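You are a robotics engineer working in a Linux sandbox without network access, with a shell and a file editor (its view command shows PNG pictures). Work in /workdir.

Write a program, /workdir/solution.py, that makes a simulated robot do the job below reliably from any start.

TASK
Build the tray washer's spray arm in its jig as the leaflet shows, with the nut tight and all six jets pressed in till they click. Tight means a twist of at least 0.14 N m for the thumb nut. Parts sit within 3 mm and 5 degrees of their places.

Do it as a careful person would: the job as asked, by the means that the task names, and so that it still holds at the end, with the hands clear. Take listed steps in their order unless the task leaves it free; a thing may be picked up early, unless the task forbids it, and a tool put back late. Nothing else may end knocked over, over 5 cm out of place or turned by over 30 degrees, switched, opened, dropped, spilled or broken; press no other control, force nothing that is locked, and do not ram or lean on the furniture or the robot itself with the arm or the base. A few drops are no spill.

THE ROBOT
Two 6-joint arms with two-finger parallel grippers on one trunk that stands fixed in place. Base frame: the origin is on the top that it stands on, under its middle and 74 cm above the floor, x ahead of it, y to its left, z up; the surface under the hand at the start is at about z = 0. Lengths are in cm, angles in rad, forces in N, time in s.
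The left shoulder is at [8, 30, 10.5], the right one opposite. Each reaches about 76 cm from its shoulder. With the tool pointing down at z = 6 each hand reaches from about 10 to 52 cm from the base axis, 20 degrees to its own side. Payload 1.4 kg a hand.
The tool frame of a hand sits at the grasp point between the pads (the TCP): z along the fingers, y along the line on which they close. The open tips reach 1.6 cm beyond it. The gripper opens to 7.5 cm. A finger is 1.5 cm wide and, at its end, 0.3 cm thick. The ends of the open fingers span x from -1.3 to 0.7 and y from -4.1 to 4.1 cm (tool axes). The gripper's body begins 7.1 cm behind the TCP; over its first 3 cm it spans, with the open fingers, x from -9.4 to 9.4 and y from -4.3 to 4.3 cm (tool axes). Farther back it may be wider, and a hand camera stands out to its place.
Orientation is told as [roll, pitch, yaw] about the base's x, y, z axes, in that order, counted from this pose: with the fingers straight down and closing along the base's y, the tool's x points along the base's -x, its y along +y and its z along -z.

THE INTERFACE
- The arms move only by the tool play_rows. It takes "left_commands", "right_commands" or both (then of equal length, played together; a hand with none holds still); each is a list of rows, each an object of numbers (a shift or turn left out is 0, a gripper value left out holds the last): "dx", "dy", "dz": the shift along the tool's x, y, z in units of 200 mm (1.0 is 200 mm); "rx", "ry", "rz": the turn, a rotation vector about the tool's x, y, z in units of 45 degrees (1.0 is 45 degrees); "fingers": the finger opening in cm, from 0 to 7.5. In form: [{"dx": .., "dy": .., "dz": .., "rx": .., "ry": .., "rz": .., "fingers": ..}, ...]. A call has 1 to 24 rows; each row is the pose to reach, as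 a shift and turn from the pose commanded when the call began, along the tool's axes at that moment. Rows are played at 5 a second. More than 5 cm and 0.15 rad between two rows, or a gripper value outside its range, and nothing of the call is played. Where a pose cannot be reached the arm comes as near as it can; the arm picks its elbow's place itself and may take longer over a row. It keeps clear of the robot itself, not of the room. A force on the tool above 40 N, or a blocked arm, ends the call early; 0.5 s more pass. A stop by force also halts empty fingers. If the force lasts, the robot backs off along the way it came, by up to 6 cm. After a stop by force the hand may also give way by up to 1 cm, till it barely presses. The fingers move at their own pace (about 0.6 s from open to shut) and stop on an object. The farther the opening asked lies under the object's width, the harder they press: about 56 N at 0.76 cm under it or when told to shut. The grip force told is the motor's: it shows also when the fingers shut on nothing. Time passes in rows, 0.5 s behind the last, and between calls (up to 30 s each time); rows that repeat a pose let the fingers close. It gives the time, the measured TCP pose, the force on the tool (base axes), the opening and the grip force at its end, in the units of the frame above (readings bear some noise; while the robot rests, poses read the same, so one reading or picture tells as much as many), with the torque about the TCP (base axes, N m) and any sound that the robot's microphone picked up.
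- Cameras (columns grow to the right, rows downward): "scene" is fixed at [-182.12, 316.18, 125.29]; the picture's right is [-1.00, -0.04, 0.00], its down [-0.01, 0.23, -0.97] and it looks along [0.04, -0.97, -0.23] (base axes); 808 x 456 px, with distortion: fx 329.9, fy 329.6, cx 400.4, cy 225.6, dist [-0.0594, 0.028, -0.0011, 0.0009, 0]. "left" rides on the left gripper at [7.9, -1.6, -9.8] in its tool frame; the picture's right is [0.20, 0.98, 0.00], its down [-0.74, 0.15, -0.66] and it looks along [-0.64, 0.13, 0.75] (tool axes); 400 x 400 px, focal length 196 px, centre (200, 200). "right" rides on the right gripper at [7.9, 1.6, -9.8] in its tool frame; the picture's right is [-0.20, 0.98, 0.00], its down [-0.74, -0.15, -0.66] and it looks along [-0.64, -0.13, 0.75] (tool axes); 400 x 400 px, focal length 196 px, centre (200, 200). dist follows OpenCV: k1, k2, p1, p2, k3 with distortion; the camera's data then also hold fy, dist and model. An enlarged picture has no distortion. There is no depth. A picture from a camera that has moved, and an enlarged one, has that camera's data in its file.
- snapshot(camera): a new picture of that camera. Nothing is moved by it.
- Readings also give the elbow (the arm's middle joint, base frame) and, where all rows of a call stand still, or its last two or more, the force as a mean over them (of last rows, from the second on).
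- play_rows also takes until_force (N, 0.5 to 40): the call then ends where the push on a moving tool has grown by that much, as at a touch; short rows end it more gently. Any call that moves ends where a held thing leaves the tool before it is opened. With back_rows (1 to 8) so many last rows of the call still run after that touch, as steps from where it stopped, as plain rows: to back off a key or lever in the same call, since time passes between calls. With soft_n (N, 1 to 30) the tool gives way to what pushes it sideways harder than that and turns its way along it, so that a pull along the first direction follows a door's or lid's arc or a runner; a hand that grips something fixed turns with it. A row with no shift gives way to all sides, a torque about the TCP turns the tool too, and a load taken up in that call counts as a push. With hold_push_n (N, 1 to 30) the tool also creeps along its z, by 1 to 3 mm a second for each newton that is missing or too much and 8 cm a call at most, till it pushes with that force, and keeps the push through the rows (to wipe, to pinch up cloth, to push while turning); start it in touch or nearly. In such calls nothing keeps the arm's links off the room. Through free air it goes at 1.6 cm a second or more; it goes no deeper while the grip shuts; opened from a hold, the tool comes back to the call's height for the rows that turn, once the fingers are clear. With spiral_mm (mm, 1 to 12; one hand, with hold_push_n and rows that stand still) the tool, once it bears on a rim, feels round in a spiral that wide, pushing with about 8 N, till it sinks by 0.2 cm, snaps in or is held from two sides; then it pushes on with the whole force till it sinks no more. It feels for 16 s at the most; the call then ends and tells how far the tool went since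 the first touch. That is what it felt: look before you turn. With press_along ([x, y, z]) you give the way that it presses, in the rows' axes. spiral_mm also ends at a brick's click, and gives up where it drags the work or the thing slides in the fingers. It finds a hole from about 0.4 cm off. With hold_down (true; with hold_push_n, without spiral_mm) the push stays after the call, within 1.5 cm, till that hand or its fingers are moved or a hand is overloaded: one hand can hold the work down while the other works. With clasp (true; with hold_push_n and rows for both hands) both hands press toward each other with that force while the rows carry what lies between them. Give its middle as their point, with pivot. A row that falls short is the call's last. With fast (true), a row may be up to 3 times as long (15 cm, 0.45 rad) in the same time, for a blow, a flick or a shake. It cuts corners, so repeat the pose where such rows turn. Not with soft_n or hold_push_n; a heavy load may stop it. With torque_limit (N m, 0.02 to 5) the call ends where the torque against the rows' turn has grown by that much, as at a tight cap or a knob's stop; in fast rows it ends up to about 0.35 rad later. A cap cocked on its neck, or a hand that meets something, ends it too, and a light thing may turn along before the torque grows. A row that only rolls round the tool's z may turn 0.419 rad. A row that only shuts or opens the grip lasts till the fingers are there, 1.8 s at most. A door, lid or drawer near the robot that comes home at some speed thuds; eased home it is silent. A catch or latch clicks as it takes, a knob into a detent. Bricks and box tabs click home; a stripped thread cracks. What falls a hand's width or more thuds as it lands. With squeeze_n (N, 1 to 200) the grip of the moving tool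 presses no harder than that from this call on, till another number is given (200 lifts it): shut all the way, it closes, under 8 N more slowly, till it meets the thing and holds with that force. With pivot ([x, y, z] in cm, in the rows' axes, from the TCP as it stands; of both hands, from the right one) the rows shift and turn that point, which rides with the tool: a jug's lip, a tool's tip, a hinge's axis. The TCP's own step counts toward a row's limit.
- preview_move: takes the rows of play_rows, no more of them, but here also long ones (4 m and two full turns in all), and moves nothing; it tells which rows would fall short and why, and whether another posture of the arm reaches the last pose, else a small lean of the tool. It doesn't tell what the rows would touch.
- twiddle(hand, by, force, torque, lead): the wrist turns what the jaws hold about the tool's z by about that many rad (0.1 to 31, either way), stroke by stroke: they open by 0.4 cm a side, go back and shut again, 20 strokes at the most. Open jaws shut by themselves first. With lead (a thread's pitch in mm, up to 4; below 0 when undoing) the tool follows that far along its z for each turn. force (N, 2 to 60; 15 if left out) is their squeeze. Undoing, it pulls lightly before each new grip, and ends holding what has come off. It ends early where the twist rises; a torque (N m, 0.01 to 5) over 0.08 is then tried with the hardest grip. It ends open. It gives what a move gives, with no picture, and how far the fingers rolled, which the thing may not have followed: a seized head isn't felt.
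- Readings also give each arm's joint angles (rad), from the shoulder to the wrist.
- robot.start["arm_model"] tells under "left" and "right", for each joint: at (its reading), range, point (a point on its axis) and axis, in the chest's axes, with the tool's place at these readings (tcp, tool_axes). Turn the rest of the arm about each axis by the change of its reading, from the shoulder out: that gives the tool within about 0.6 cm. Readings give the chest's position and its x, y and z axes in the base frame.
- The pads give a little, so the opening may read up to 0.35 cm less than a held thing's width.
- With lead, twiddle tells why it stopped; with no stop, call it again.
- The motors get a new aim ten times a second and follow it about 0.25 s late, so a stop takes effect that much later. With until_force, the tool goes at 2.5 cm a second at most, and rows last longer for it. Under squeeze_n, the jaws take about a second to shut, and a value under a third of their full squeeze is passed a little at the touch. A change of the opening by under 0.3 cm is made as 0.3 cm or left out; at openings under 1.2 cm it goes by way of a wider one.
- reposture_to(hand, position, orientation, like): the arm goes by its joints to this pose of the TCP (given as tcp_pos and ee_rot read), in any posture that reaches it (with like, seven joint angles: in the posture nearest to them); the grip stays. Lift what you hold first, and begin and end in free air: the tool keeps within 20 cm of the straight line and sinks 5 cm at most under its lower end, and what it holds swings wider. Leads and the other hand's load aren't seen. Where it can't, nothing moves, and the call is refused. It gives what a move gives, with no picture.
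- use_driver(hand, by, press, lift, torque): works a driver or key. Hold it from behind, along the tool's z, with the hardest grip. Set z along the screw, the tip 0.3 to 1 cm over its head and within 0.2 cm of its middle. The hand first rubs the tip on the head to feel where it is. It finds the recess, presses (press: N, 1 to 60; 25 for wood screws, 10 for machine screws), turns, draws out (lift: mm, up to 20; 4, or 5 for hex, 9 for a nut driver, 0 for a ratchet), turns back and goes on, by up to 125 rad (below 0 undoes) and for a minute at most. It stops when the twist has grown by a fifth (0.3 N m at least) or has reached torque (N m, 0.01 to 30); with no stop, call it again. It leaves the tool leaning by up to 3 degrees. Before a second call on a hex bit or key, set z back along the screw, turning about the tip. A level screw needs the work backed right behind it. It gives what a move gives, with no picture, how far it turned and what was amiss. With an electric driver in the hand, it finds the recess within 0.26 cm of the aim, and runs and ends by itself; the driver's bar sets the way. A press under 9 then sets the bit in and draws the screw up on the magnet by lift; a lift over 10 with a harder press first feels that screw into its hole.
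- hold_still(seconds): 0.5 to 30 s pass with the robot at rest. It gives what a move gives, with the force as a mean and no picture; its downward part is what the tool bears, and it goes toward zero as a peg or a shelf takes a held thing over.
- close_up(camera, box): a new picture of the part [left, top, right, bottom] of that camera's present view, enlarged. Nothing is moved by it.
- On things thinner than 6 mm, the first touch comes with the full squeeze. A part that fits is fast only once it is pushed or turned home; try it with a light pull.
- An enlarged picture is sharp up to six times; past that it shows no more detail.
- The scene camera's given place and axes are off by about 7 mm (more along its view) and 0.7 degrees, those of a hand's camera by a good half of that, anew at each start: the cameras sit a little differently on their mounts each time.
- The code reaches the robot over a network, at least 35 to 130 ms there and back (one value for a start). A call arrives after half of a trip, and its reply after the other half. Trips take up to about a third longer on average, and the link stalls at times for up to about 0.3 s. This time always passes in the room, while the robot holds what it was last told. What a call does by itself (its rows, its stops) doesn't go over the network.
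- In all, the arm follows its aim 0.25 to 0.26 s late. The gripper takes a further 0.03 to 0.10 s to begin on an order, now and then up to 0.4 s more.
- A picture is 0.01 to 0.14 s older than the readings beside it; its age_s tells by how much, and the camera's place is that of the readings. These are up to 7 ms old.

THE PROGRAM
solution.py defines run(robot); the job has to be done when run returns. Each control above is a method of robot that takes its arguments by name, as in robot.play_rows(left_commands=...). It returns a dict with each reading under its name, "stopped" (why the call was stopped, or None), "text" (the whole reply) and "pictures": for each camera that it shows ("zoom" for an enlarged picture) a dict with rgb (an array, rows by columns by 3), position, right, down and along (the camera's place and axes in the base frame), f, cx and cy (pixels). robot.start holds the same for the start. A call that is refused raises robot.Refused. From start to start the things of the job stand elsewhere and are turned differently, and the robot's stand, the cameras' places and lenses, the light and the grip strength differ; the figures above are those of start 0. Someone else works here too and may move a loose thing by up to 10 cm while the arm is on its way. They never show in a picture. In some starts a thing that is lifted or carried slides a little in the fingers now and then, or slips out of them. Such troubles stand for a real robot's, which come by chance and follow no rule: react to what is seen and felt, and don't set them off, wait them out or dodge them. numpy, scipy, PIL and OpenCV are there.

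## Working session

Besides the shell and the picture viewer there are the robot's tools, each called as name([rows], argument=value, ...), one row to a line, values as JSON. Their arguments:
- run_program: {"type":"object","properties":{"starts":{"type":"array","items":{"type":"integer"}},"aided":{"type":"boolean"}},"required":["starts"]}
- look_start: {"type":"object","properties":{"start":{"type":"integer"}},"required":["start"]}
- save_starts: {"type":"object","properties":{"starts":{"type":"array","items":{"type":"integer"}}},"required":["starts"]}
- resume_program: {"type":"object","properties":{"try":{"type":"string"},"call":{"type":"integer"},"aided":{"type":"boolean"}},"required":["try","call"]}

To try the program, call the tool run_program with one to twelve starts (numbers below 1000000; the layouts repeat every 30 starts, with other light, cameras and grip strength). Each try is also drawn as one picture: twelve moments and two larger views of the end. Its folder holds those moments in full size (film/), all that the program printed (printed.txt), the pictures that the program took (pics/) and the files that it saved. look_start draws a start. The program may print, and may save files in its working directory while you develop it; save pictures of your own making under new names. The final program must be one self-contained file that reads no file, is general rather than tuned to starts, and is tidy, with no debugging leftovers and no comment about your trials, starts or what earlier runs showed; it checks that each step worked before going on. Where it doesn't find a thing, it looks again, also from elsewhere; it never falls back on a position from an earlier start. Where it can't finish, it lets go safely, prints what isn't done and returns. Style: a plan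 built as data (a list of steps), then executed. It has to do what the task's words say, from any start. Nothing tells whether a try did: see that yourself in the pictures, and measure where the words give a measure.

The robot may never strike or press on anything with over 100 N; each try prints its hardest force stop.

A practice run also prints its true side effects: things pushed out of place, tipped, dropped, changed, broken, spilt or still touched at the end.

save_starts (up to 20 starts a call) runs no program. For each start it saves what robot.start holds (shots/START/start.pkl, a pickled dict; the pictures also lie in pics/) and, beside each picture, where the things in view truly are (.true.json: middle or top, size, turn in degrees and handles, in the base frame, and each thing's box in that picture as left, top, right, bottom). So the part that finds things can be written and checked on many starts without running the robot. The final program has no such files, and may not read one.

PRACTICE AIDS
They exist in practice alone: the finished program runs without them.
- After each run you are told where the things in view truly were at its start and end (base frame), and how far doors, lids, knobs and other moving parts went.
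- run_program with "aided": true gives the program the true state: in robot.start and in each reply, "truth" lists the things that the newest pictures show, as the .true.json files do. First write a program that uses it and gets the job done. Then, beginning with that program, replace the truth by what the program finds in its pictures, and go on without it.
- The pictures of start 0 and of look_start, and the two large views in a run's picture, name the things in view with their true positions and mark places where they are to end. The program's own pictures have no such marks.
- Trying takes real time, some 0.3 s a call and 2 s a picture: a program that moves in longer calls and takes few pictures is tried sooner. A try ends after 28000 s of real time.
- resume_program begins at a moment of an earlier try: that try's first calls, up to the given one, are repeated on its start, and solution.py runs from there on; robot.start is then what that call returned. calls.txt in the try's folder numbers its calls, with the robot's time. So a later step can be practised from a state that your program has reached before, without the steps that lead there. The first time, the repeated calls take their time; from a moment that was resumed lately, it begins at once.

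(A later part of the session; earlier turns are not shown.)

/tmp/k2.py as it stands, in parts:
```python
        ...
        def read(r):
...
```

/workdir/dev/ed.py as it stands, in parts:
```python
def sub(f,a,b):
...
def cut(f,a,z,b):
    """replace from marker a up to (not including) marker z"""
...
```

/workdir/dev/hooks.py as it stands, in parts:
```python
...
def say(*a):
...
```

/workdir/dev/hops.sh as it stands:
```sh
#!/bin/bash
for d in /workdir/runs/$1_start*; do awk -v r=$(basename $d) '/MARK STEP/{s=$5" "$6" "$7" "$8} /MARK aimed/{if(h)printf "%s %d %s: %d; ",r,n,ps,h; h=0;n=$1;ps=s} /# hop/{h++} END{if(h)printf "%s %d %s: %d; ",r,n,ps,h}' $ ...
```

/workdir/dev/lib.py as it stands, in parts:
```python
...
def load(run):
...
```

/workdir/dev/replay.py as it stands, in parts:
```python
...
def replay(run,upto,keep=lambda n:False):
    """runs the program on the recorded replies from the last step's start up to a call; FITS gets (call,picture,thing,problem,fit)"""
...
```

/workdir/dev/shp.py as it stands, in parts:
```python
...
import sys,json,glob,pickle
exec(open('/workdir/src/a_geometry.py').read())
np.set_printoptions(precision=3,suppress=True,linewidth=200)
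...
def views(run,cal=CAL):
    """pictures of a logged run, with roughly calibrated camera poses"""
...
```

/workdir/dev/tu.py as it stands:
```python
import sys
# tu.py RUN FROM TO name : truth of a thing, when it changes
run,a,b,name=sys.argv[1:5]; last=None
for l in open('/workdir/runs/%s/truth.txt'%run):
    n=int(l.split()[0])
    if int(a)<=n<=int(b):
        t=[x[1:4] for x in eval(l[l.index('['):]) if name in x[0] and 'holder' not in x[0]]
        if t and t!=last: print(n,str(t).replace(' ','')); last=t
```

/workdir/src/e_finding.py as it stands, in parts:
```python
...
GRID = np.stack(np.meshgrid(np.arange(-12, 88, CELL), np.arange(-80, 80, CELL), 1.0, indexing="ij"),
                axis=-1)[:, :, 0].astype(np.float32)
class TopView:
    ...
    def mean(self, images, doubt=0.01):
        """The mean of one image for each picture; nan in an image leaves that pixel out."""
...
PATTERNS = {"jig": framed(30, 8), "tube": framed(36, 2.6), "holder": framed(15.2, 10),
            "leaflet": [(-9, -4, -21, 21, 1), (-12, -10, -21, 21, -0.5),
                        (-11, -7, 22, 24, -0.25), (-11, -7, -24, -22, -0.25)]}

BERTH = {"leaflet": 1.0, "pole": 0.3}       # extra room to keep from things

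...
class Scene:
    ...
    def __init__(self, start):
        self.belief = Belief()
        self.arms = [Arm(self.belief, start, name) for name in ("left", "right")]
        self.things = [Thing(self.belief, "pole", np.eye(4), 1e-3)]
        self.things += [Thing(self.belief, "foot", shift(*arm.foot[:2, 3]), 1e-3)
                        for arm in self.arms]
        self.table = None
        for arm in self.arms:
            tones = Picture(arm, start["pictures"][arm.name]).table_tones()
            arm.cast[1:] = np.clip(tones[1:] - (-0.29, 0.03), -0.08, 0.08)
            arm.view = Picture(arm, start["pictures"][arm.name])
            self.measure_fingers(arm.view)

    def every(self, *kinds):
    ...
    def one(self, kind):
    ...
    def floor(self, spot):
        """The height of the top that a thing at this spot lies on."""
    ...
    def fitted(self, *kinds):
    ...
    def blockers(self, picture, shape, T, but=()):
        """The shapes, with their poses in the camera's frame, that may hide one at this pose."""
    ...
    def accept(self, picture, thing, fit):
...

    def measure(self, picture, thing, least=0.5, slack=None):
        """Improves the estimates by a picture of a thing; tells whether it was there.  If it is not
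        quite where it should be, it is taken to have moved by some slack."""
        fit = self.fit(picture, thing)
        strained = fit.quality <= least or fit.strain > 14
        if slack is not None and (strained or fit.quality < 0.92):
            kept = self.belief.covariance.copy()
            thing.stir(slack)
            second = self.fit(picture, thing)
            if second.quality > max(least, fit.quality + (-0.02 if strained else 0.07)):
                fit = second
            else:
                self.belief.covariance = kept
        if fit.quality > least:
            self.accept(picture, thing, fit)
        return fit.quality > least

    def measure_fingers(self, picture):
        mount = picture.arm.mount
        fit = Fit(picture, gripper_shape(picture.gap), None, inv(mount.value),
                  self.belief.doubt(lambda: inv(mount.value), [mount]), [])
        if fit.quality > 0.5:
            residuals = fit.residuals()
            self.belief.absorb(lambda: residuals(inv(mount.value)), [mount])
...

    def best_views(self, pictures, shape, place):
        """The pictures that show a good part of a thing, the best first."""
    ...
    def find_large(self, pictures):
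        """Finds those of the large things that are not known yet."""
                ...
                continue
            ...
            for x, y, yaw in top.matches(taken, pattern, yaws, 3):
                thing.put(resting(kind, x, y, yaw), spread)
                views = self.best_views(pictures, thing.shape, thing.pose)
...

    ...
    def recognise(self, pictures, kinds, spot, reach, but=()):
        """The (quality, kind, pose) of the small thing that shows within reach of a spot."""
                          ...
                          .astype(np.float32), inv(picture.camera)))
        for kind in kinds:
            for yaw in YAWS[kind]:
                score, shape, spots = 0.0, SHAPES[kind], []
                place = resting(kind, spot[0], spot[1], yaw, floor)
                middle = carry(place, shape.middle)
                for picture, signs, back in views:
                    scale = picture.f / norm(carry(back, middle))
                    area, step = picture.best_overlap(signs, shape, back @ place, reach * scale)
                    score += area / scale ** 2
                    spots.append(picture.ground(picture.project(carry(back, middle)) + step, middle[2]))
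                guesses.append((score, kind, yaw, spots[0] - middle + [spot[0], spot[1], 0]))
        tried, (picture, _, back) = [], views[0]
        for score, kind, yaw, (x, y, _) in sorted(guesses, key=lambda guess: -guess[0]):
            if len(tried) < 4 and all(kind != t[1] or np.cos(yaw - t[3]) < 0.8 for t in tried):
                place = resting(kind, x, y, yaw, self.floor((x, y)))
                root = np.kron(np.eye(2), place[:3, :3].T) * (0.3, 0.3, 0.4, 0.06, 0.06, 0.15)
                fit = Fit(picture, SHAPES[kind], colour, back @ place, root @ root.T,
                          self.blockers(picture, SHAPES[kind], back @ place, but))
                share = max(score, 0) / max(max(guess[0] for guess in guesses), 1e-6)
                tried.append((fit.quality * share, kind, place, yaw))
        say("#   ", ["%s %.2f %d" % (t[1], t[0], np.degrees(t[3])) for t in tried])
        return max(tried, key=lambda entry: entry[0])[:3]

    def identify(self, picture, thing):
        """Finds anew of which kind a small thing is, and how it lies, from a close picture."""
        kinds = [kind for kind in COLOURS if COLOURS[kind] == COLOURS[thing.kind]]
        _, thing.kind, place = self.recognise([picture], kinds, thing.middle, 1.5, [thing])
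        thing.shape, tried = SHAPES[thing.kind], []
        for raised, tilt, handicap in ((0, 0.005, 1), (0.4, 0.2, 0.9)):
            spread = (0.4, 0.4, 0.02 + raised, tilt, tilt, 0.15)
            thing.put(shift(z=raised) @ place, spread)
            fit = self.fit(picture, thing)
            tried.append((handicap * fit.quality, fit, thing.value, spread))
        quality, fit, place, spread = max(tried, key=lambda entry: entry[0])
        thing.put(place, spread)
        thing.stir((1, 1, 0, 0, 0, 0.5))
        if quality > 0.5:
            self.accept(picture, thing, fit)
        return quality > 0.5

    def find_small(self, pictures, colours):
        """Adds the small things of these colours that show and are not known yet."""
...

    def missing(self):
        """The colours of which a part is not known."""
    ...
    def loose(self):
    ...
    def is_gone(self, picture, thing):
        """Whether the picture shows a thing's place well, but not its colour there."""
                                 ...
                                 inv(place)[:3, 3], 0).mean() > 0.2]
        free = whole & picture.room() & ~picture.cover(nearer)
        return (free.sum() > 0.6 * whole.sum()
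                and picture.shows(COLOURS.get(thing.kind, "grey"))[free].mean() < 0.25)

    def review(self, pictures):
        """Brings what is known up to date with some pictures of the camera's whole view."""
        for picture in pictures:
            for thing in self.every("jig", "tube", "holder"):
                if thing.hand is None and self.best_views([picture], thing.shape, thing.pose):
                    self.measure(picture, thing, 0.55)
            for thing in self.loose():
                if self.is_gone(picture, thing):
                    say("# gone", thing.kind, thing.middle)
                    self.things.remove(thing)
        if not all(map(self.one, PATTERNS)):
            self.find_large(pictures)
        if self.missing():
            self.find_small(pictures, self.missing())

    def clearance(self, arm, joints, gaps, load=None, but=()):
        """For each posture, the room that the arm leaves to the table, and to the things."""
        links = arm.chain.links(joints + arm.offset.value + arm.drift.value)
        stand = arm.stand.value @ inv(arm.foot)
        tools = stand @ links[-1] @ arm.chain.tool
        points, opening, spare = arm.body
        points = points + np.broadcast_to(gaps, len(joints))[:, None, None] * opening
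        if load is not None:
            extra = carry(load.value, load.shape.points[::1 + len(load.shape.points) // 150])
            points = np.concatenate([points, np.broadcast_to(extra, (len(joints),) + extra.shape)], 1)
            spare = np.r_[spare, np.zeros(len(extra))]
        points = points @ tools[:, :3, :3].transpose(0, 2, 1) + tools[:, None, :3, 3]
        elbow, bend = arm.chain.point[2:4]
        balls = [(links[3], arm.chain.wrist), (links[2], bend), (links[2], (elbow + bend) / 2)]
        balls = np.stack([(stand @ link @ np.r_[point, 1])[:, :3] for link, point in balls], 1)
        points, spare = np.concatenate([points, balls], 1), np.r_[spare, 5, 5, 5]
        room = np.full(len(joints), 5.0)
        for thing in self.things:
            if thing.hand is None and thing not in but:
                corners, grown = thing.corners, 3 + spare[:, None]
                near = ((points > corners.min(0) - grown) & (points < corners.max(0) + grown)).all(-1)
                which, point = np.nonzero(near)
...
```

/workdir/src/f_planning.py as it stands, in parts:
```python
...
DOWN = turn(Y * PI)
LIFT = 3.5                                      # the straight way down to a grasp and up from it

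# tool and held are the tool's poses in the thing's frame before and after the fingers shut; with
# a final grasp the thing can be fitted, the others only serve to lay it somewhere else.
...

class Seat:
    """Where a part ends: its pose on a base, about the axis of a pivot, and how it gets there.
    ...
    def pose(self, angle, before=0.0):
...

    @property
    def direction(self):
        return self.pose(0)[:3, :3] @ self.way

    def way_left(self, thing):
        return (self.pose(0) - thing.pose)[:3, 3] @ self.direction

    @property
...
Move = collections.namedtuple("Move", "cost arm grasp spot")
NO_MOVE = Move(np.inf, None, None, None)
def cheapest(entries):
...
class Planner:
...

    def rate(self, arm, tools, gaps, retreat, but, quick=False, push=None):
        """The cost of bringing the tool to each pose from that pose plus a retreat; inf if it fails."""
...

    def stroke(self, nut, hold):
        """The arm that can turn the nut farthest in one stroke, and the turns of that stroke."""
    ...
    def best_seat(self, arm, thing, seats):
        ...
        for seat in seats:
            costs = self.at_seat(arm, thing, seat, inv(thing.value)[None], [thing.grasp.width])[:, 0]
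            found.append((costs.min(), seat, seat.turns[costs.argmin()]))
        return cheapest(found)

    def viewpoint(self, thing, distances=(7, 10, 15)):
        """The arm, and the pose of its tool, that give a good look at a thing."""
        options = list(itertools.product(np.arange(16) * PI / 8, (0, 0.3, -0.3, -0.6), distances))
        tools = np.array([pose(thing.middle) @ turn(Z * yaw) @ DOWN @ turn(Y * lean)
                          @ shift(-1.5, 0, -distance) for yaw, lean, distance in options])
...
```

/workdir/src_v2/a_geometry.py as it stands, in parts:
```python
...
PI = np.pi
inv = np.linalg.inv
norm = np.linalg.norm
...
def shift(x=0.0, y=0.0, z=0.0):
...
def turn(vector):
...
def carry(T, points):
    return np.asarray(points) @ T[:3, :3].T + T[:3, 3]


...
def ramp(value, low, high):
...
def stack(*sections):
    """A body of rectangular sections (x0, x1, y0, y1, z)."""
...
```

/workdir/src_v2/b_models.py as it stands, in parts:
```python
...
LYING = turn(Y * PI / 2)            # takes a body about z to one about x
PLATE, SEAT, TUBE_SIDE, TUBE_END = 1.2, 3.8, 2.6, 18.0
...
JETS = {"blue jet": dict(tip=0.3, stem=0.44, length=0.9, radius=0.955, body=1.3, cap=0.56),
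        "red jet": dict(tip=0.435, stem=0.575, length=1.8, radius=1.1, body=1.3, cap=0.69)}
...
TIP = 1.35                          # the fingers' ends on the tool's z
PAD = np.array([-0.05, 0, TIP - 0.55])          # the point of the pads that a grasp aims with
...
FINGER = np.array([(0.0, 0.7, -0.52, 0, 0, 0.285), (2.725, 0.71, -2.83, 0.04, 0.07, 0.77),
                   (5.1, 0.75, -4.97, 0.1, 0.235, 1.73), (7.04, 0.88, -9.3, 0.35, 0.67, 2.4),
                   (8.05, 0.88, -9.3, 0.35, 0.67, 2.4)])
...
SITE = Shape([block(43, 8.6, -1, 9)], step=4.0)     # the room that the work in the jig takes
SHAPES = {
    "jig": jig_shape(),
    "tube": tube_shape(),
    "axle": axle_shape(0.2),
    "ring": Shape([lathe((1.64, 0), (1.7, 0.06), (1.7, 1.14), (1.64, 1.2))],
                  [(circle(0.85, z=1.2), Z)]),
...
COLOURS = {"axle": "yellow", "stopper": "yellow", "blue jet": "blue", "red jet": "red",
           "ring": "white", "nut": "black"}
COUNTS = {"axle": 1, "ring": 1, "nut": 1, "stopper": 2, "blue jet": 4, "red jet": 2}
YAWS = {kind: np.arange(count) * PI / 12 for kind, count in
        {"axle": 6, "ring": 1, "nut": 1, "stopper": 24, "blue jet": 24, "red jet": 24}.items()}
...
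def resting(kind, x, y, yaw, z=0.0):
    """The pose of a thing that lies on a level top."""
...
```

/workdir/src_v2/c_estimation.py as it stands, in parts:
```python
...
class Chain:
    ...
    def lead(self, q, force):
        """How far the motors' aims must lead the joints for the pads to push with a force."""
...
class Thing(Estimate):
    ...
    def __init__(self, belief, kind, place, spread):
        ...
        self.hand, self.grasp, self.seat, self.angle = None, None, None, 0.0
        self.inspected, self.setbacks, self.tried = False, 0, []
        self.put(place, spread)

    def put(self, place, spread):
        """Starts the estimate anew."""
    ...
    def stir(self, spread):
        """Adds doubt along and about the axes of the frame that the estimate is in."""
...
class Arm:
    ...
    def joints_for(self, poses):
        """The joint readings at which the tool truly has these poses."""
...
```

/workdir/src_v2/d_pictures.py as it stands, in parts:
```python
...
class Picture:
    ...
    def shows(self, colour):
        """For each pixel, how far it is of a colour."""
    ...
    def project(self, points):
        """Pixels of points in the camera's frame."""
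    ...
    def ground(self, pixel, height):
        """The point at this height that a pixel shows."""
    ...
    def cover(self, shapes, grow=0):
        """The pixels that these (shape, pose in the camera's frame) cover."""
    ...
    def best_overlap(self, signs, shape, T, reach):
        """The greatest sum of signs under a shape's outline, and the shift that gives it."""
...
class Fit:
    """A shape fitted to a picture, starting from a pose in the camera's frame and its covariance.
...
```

```bash
cd /workdir
python - <<'EOF'
exec(open('/workdir/dev/ed.py').read())
cut('b_models.py','YAWS = {',None,'''ROUND = ("ring", "nut", *JETS)      # the same at any turn about their z


def toppled(kind, rotation):
    """The pose of a thing that lies on the table, turned so, with its middle over the origin."""
    x, y, _ = carry(rotation, SHAPES[kind].middle)
    return shift(-x, -y, -carry(rotation, SHAPES[kind].corners)[:, 2].min()) @ rotation


# The ways in which a thing can lie: first the usual one, then those that a fall may leave it in.
RESTS = {kind: [np.eye(4)] for kind in SHAPES}
RESTS["stopper"] = [shift(z=0.94)]
RESTS.update({kind: [shift(-0.6, 0, size["radius"]) @ LYING] for kind, size in JETS.items()})
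for _kind, _turns in {
        "axle": [turn(Y * 1.83)], "ring": [LYING], "nut": [LYING, turn(Y * PI)],
        "stopper": [turn(Y * 0.1) @ turn(X * PI / 2), turn(Y * 0.1) @ turn(-X * PI / 2),
                    turn(X * PI), inv(LYING)],
        **{kind: [turn(Y * PI)] for kind in JETS}}.items():
    RESTS[_kind] += [toppled(_kind, rotation) for rotation in _turns]


def spot_at(x, y, yaw, z=0.0):
    return shift(x, y, z) @ turn(Z * yaw)


def off_rest(kind, place):
    """The least turn that makes a thing lie in its usual way."""
    up, usual = place[2, :3], RESTS[kind][0][2, :3]
    if kind in ROUND:
        return abs(np.arccos(np.clip(up[2], -1, 1)) - np.arccos(usual[2]))
    return np.arccos(np.clip(up @ usual, -1, 1))
''')
sub('c_estimation.py','''        self.inspected, self.setbacks, self.tried = False, 0, []
''','''        self.inspected, self.in_the_way, self.setbacks, self.tried = False, False, 0, []
''')
sub('c_estimation.py','''    @property
    def corners(self):''','''    @property
    def rest(self):
        """The number of the way in which it lies."""
        return int(np.argmax([rest[2, :3] @ self.pose[2, :3] for rest in RESTS[self.kind]]))

    @property
    def corners(self):''')
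F='e_finding.py'
sub(F,'BERTH = {"leaflet": 1.0,','BERTH = {"leaflet": 0.5,')
sub(F,'        self.table = None\n','        self.table, self.fallen = None, set()       # fallen: the kinds of parts that were let fall\n')
cut(F,'    def measure(self','    def measure_fingers','''    def measure(self, picture, thing, least=0.5, slack=None):
        """Improves the estimates by a picture of a thing; tells whether it was there.  If it is not
        quite where it should be, slack() allows for what may have moved, for a second try."""
        fit = self.fit(picture, thing)
        strained = fit.quality <= least or fit.strain > 14
        if slack and (strained or fit.quality < 0.92 and picture.enlarged):
            kept = self.belief.covariance.copy()
            slack()
            second = self.fit(picture, thing)
            if second.quality > max(least, fit.quality + (-0.02 if strained else 0.07)):
                fit = second
            else:
                self.belief.covariance = kept
        if fit.quality > least:
            self.accept(picture, thing, fit)
        return fit.quality > least

''')
sub(F,'thing.put(resting(kind, x, y, yaw), spread)','thing.put(spot_at(x, y, yaw), spread)')
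cut(F,'        for kind in kinds:\n            for yaw in YAWS','    def find_small','''        for kind in kinds:
            for number, rest in enumerate(RESTS[kind]):
                upright = abs(rest[2, 2]) > 0.99 and kind != "stopper"
                for yaw in np.arange(24 if not upright else 1 if kind in ROUND else 6) * PI / 12:
                    place = spot_at(spot[0], spot[1], yaw, floor) @ rest
                    score, middle, spots = 0.0, carry(place, SHAPES[kind].middle), []
                    for picture, signs, back in views:
                        seen = carry(back, middle)
                        scale = picture.f / norm(seen)
                        area, step = picture.best_overlap(signs, SHAPES[kind], back @ place,
                                                          reach * scale)
                        score += area / scale ** 2
                        spots.append(picture.ground(picture.project(seen) + step, middle[2]))
                    guesses.append((score, kind, number, yaw, (spots[0] - middle)[:2] + spot[:2]))
        guesses.sort(key=lambda guess: -guess[0])
        tried, (picture, _, back) = [], views[0]
        for score, kind, number, yaw, (x, y) in guesses:
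            share = max(score, 0) / max(guesses[0][0], 1e-6)
            alike = [t[4] for t in tried if t[1] == kind and t[3] == number]
            if (share > 0.5 or not tried) and len(alike) < 3 and all(np.cos(yaw - np.array(alike)) < 0.8):
                place = spot_at(x, y, yaw, self.floor((x, y))) @ RESTS[kind][number]
                root = np.kron(np.eye(2), place[:3, :3].T) * (0.3, 0.3, 0.4, 0.06, 0.06, 0.15)
                fit = Fit(picture, SHAPES[kind], colour, back @ place, root @ root.T,
                          self.blockers(picture, SHAPES[kind], back @ place, but))
                odds = 1.0 if number == 0 else 0.97 if kind in self.fallen else 0.75
                tried.append((fit.quality * share * odds, kind, place, number, yaw))
        say("#   ", ["%s%d %.2f %d" % (t[1], t[3], t[0], np.degrees(t[4]))
                     for t in sorted(tried, key=lambda t: -t[0])[:4]])
        return max(tried, key=lambda entry: entry[0])[:3]

    def identify(self, picture, thing):
        """Finds anew of which kind a small thing is, and how it lies, from a close picture."""
        kinds = [kind for kind in COLOURS if COLOURS[kind] == COLOURS[thing.kind]]
        _, thing.kind, place = self.recognise([picture], kinds, thing.middle, 2.0, [thing])
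        thing.shape, tried = SHAPES[thing.kind], []
        ray = (picture.camera - place)[:3, 3]
        for raised, height, tilt, odds in ((0, 0.02, 0.005, 1), (0.4, 0.4, 0.2, 0.9),
                                           (1.4, 0.5, 0.2, 0.88)):
            spread = (0.4, 0.4, height, tilt, tilt, 0.15)
            thing.put(pose(raised * ray / ray[2]) @ place, spread)
            fit = self.fit(picture, thing)
            tried.append((odds * fit.quality, fit, thing.value, spread))
        quality, fit, place, spread = max(tried, key=lambda entry: entry[0])
        thing.put(place, spread)
        thing.stir((1, 1, 0, 0, 0, 0.5))
        if quality > 0.5:
            self.accept(picture, thing, fit)
        return quality > 0.5

''')
cut(F,'        free = whole & picture.room()',None,'''        free = whole & picture.room() & ~picture.cover(nearer)
        colour = COLOURS.get(thing.kind, "grey")
        for other in {"red", "blue", "yellow"} - {colour}:
            free &= picture.shows(other) < 0.5
        return free.sum() > 0.6 * whole.sum() and picture.shows(colour)[free].mean() < 0.25

    def review(self, pictures, but=None):
        """Brings what is known up to date with some pictures of the camera's whole view."""
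        for picture in pictures:
            slack = functools.partial(picture.arm.offset.loosen, 0.012)
            for thing in self.every(*PATTERNS):
                if thing.hand is None and self.best_views([picture], thing.shape, thing.pose):
                    if self.measure(picture, thing, 0.55, slack if thing.kind == "jig" else None):
                        slack = None
            for thing in self.loose():
                if thing is not but and self.is_gone(picture, thing):
                    say("# gone", thing.kind, thing.middle)
                    self.things.remove(thing)
        if not all(map(self.one, PATTERNS)):
            self.find_large(pictures)
        if self.missing():
            self.find_small(pictures, self.missing())

    def room(self, points, spare, but):
        """For each row of points, the least room that they leave to the things, less their spare."""
        room = np.full(len(points), 5.0)
        for thing in self.things:
            if thing.hand is None and thing not in but:
                corners, grown = thing.corners, 3 + spare[:, None]
                near = ((points > corners.min(0) - grown) & (points < corners.max(0) + grown)).all(-1)
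                which, point = np.nonzero(near)
                if len(which):
                    distance = thing.shape.distance(carry(inv(thing.pose), points[which, point]))
                    np.minimum.at(room, which, distance - spare[point] - BERTH.get(thing.kind, 0))
        return room

    def clearance(self, arm, joints, gaps, load=None, but=()):
        """For each posture, the room that the arm leaves to the table, and to the things."""
        links = arm.chain.links(joints + arm.offset.value + arm.drift.value)
        stand = arm.stand.value @ inv(arm.foot)
        tools = stand @ links[-1] @ arm.chain.tool
        points, opening, spare = arm.body
        points = points + np.broadcast_to(gaps, len(joints))[:, None, None] * opening
        if load is not None:
            extra = carry(load.value, load.shape.points[::1 + len(load.shape.points) // 150])
            points = np.concatenate([points, np.broadcast_to(extra, (len(joints),) + extra.shape)], 1)
            spare = np.r_[spare, np.zeros(len(extra))]
        elbow, bend = arm.chain.point[2:4]
        balls = [(links[3], arm.chain.wrist), (links[2], bend), (links[2], (elbow + bend) / 2)]
        balls = np.stack([(stand @ link @ np.r_[point, 1])[:, :3] for link, point in balls], 1)
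        points, spare = np.concatenate([carry(tools, points), balls], 1), np.r_[spare, 5, 5, 5]
        return (points[..., 2] - spare).min(1), self.room(points, spare, but)
''')
sub(F,'''            slack = functools.partial(picture.arm.offset.loosen, 0.012)
''','''            astray = functools.partial(picture.arm.offset.loosen, 0.012)
''')
sub(F,'''                    if self.measure(picture, thing, 0.55, slack if thing.kind == "jig" else None):
                        slack = None
''','''                    self.measure(picture, thing, 0.55, astray if thing.kind == "jig" else None)
''')
sub('a_geometry.py','''    return np.asarray(points) @ T[:3, :3].T + T[:3, 3]
''','''    """Points taken along by a pose, or by each of a row of poses."""
    origin = T[:3, 3] if T.ndim == 2 else T[:, None, :3, 3]
    return np.asarray(points) @ T[..., :3, :3].swapaxes(-1, -2) + origin
''')

F='f_planning.py'
cut(F,'# tool and held are','class Seat','''LEANS = (0, -0.2, 0.2, -0.4, 0.4, -0.6, 0.6, -0.75)     # above 0 the camera is lifted

# tool is the tool's pose in the thing's frame, laid its pose in the frame of a spot on the table
# when it lays the thing down there.  A square grasp turns the thing into line with the pads.
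Grasp = collections.namedtuple("Grasp", "tool laid width cost square")


def tool_at(x, y, z, yaw, lean):
    """The pose of a tool with its pads at a point, or as low as its fingers' ends may go."""
    hand = DOWN @ turn(Y * lean) @ pose(-PAD)
    ends = carry(hand, [(FINGER[0, 1], 0, TIP), (FINGER[0, 2], 0, TIP)])
    return spot_at(x, y, yaw, max(z, 0.25 - ends[:, 2].min())) @ hand


def span(points, margin=0.0):
    """Of points in the tool's frame, those that the fingers meet on either side as they shut."""
    back = TIP + margin - points[:, 2]
    points = points[(back > 0) & (points[:, 0] < FINGER[0, 1] + margin) & (
        points[:, 0] > np.interp(back, FINGER[:, 0], FINGER[:, 2]) - margin)]
    y = points[:, 1] if len(points) else np.zeros(0)
    return points[y < y.min(initial=9) + 0.06], points[y > y.max(initial=-9) - 0.06]


@functools.lru_cache(maxsize=None)
def grasps(kind):
    """The grasps with which a part that lies in its usual way can be fitted."""
    yaws, both, rest = np.arange(24) * PI / 12, (0, PI), RESTS[kind][0]
    if kind in ("axle", "ring", "nut"):
        z, width = {"axle": (3.4, 1.6), "ring": (0.6, 3.4), "nut": (1.1, 3.04)}[kind]
        ways = [(0, yaw, lean, 0) for yaw in yaws for lean in LEANS[:1 if kind == "nut" else 5]]
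    elif kind == "tube":
        z, width = TUBE_SIDE / 2, TUBE_SIDE
        ways = [(x, yaw, lean, abs(x) / 3) for x in (0, -2.5, 2.5, -5, 5) for yaw in both
                for lean in LEANS[:5]]
    elif kind == "stopper":
        z, width = 0.94, 2.56
        ways = [(-0.95 - 0.5 * max(-lean, 0), PI, lean, 0) for lean in LEANS[:5]]
        ways += [(-1.05, 0, lean, 0) for lean in (-0.6, -0.75)]
    else:
        z, width = JETS[kind]["radius"], 2 * JETS[kind]["radius"]
        ways = [(0.3, yaw, lean, 2.2 - 4 * abs(lean))
                for yaw, lean in [(PI, -0.55), (PI, -0.65), (PI, -0.73), (0, 0.5), (0, 0.6)]]
    found = [(tool_at(x, 0, z, yaw, lean), cost + 1.5 * lean ** 2) for x, yaw, lean, cost in ways]
    return [Grasp(inv(rest) @ tool, tool, width, cost, True) for tool, cost in found]


@functools.lru_cache(maxsize=None)
def pinches(kind, number):
    """Grasps from all sides of a thing in one of its rests, which serve to lay it somewhere else.
    If it does not lie in its usual way, those are best that tip it over toward that."""
    shape, rest, found = SHAPES[kind], RESTS[kind][number], []
    points, middle = carry(rest, shape.points), carry(rest, shape.middle)
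    offsets = np.linspace(-0.66, 0.66, 7) * min(shape.half.max(), 12)
    for yaw, offset, rise, lean in itertools.product(np.arange(24) * PI / 12, offsets, (0, 0.35), LEANS):
        x, y, _ = middle + offset * turn(Z * yaw)[:3, 0]
        tool = tool_at(x, y, middle[2] + rise, yaw, lean)
        local = carry(inv(tool), points)
        (near, far), wider = span(local, -0.1), span(local, 0.2)
        if min(len(near), len(far)) == 0:
            continue
        low, high = wider[0][:, 1].min(), wider[1][:, 1].max()
        width, along = far[:, 1].max() - near[:, 1].min(), tool[:3, :3].T @ turn(Z * yaw)[:3, 0]
        apart = max((near @ along).min() - (far @ along).max(),
                    (far @ along).min() - (near @ along).max(), 0)
        slant = max(apart / max(width, 0.1), (high - low - width) / 0.6)
        if not 1.2 < width < 6 or slant > 0.55:
            continue
        tool = tool @ shift(y=(low + high) / 2)
        cost = 0.2 + 1.5 * lean ** 2 + 2 * rise + 4 * slant + 0.3 * abs(offset) + 0.1 * width
        laid, penalty = tool, 6 * bool(number)
        for end in (min(LEANS), max(LEANS)) if number else ():
            tipped = tool @ pose(PAD) @ turn(Y * (end - lean)) @ pose(-PAD)
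            place = tipped @ inv(tool) @ rest
            if off_rest(kind, place) < off_rest(kind, rest) - 1.15:
                x, y, _ = carry(place, shape.middle)
                laid, penalty = shift(-x, -y, -carry(place, shape.corners)[:, 2].min()) @ tipped, 0
        found.append(Grasp(inv(rest) @ tool, laid, high - low, cost + penalty, False))
    return found


''')
cut(F,'    def rate(self','    def stroke','''    def rate(self, arm, tools, gaps, retreat, but, quick=False, push=None, leeway=0.0):
        """The cost of bringing the tool to each pose from that pose plus a retreat; inf if it fails.
        With leeway the fingers may seem to graze things."""
        away = tools.copy()
        away[:, :3, 3] += retreat
        joints, joints_away = arm.joints_for(tools), arm.joints_for(away)
        room = np.minimum(arm.chain.room(joints), arm.chain.room(joints_away))
        if push is not None:
            room = np.minimum(room, arm.chain.room(joints + arm.chain.lead(joints, push)) + 0.1)
        costs = np.where(room > 0.04 - 0.2 * leeway, 2 * ramp(room, 0.35, 0) ** 2, np.inf)
        if quick:
            return costs
        gaps, least = np.broadcast_to(gaps, len(tools)), np.full(len(tools), np.inf)
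        for postures, wider in ((joints, 0.7), (joints, 0), ((joints + joints_away) / 2, 0.7),
                                (joints_away, 0.7)):
            chosen = np.flatnonzero(np.isfinite(costs))
            for some in np.split(chosen, range(200, len(chosen), 200)) if len(chosen) else ():
                table, things = self.scene.clearance(arm, postures[some], gaps[some] + wider, but=but)
                least[some] = np.minimum(least[some], things)
                costs[some[(table < -0.05) | (things < 0.03 - leeway)]] = np.inf
        chosen = np.isfinite(costs)
        sight = carry((tools + away)[chosen] / 2, np.linspace(arm.mount.value[:3, 3], PAD, 12)[:-2])
        costs[chosen] += 4 * ramp(self.scene.room(sight, np.zeros(10), but), 0.6, 0)
        return costs + 3 * ramp(least, 0.7, 0) ** 2 + 10 * ramp(least, 0, -1)

    def at_spots(self, arm, thing, spots, chosen, quick):
        """The costs of taking or laying down a thing, for each of the spots and grasps."""
        tools = spots[:, None] @ np.array([grasp.laid for grasp in chosen])
        gaps = np.tile([grasp.width for grasp in chosen], len(spots))
        costs = self.rate(arm, tools.reshape(-1, 4, 4), gaps, LIFT * Z, [thing], quick)
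        return costs.reshape(len(spots), -1)

    def at_seat(self, arm, thing, seat, holds, width, leeway=0.0):
        """The costs of fitting a thing, for each of the seat's turns and each hold."""
        tools = np.array([seat.pose(angle) for angle in seat.turns])[:, None] @ holds
        costs = self.rate(arm, tools.reshape(-1, 4, 4), width, -seat.direction * (seat.clear + 0.6),
                          [thing], push=28 * seat.direction if seat.firm else None, leeway=leeway)
        return costs.reshape(len(tools), -1)

    def free_spots(self, thing):
        """Spots on the table to lay a thing down, and a cost for how crowded each is."""
        points = GRID[::7, ::7][cv2.erode(self.scene.table.astype(np.uint8),
                                          np.ones((31, 31)))[::7, ::7] > 0].astype(float)
        points = points[(points[:, 0] > 12) & (points[:, 0] < 52)]
        spots = np.array([spot_at(x, y, k * PI / 6) for x, y, _ in points for k in range(12)])
        outline = carry(spots @ RESTS[thing.kind][0],
                        thing.shape.points[::1 + len(thing.shape.points) // 25])
        site = SITE.distance(carry(inv(self.scene.one("jig").pose), outline.reshape(-1, 3)))
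        room = np.minimum(self.scene.room(outline, np.full(outline.shape[1], 2.0), [thing]) + 2,
                          site.reshape(len(spots), -1).min(1))
        return spots[room > 2], 1.5 * ramp(room[room > 2], 5, 2)

    def homeward(self, thing, seats):
        """The (cost, arm, grasp) of each way to fit a thing; without seats, a guess."""
        table, found = grasps(thing.kind), []
        holds = np.array([grasp.tool for grasp in table])
        for arm in self.scene.arms:
            costs = [self.at_seat(arm, thing, seat, holds, table[0].width).min(0) for seat in seats]
            costs = np.min(costs, axis=0) if seats else np.zeros(len(table))
            found += [(cost + grasp.cost, arm, grasp) for cost, grasp in zip(costs, table)]
        return found

    def takes(self, thing, ways):
        """Adds to the (cost, arm, grasp) of some ways the cost of taking a thing where it lies."""
        found = []
        for arm in self.scene.arms:
            own = [way for way in ways if way[1] is arm and np.isfinite(way[0])]
            if own:
                holds = np.array([way[2].tool for way in own])
                costs = self.rate(arm, thing.pose @ holds, [way[2].width for way in own], LIFT * Z,
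                                  [thing], leeway=min(0.12 * thing.setbacks, 0.6))
                for hold in (hold for other, hold in thing.tried if other is arm):
                    costs += 2 * np.exp(-norm((holds - hold)[:, :3, :3], axis=(1, 2)) ** 2 / 0.3)
                found += [(way[0] + cost, *way[1:]) for way, cost in zip(own, costs)]
        return found

    def plan(self, thing, seats=()):
        """The best Move toward one of the seats; without seats, toward a free spot."""
        onward, direct = self.homeward(thing, seats), NO_MOVE
        if seats and thing.rest == 0:
            direct = cheapest([NO_MOVE] + [Move(*way, None) for way in self.takes(thing, onward)])
        say("# plan", thing.kind, thing.rest, thing.middle, "home", cheapest(onward)[0], "direct",
            direct.cost)
        if direct.cost < 3.5:
            return direct
        ways = [(grasp.cost, arm, grasp) for arm in self.scene.arms
                for grasp in pinches(thing.kind, thing.rest)]
        return cheapest([self.detour(thing, self.takes(thing, ways), onward), direct])

    def detour(self, thing, ways, onward):
        """The best Move to a spot on the table, given the (cost, arm, grasp) of each way to hold a
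        thing now, and of each way to fit it."""
        spots, crowding = self.free_spots(thing)

        def legs(options, some, quick):
            rows = [(np.full(len(some), np.inf), None, None)]
            for arm in self.scene.arms:
                chosen = sorted((way for way in options if way[1] is arm and np.isfinite(way[0])),
                                key=lambda way: way[0])[:16]
                if chosen:
                    there = self.at_spots(arm, thing, spots[some], [way[2] for way in chosen], quick)
                    rows += [(way[0] + there[:, k], *way[1:]) for k, way in enumerate(chosen)]
            costs = np.array([row[0] for row in rows])
            return costs.min(0), [rows[k][1:] for k in costs.argmin(0)]

        def totals(some, quick):
            (first, how), (second, _) = legs(ways, some, quick), legs(onward, some, quick)
            nearer = 20 + 0.2 * norm(spots[some, :2, 3] - (25, 0), axis=1)
            way = 0.01 * norm(spots[some, :3, 3] - thing.middle, axis=1)
            return first + np.minimum(second, nearer) + crowding[some] + way + 2, how

        rough, best = totals(np.arange(len(spots)), True)[0], NO_MOVE
        order = np.argsort(rough)[:min(240, np.isfinite(rough).sum())]
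        for some in np.split(order, range(24, len(order), 24)) if len(order) else ():
            if rough[some[0]] > best.cost - 0.5:
                break
            costs, how = totals(some, False)
            k = costs.argmin()
            best = cheapest([best, Move(costs[k], *how[k], spots[some[k]])])
        say("# detour", best.cost, best.arm and (best.arm.name, best.spot[:2, 3], best.grasp.cost,
                                                 best.grasp.width))
        return best

''')
sub(F,'''            costs = self.at_seat(arm, thing, seat, inv(thing.value)[None], [thing.grasp.width])[:, 0]
''','''            costs = self.at_seat(arm, thing, seat, inv(thing.value)[None], arm.gap, 0.15)[:, 0]
''')
sub(F,'''        options = list(itertools.product(np.arange(16) * PI / 8, (0, 0.3, -0.3, -0.6), distances))
''','''        leans = (0, 0.3, -0.3, 0.6, -0.6, 0.9, -0.9)
        options = list(itertools.product(np.arange(16) * PI / 8, leans, distances))
''')
sub(F,'distances=(7, 10, 15)','distances=(7, 10, 15, 20)')
EOF
grep -n "resting(\|RESTING\|YAWS\|\.held\|slack=" src/*.py | cut -c1-150; python dev/tu.py 032_start7 600 680 stopper | cut -c1-110 | head -8
```

```text
src/e_finding.py:184:    def measure(self, picture, thing, least=0.5, slack=None):
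src/h_handling.py:21:        return self.scene.measure(picture, thing, slack=SLID if thing.hand else NUDGED)
src/h_handling.py:68:        say("# grip", thing.kind, arm.gap, grasp.width, six(thing.value @ grasp.held))
src/h_handling.py:73:        self.scene.belief.absorb(lambda: six(thing.value @ grasp.held)[1::2] / (0.03, 0.015, 0.015),
src/h_handling.py:149:            return shift(z=height) @ place @ thing.grasp.held
src/h_handling.py:168:        return self.scene.measure(picture, thing, slack=SLID if thing.hand else None) and any(found)
src/h_handling.py:233:            self.glide(arm, thing.pose @ thing.grasp.held, 0.1, until_force=20)
src/h_handling.py:259:        seat, hold = nut.seat, grasps("nut")[0].held
src/i_job.py:129:                thing.put(resting(thing.kind, *thing.middle[:2], 0), ROUGHLY)
600 [[[16.7,1.2,1.0],179.0,0],[[48.6,-35.5,1.0],52.0,0]]
603 [[[16.8,1.2,1.0],179.0,0],[[48.6,-35.5,1.0],52.0,0]]
604 [[[16.7,1.0,4.1],179.0,1],[[48.6,-35.5,1.0],52.0,0]]
606 [[[33.9,-15.2,21.0],34.0,40],[[48.6,-35.5,1.0],52.0,0]]
607 [[[36.5,-39.3,18.7],-121.0,29],[[48.6,-35.5,1.0],52.0,0]]
608 [[[36.4,-36.9,1.0],-167.0,0],[[48.6,-35.5,1.0],52.0,0]]
627 [[[36.4,-36.9,1.0],-167.0,0],[[48.5,-35.4,1.0],52.0,0]]
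628 [[[36.4,-36.9,1.0],-167.0,0],[[48.4,-35.3,4.0],52.0,1]]
```

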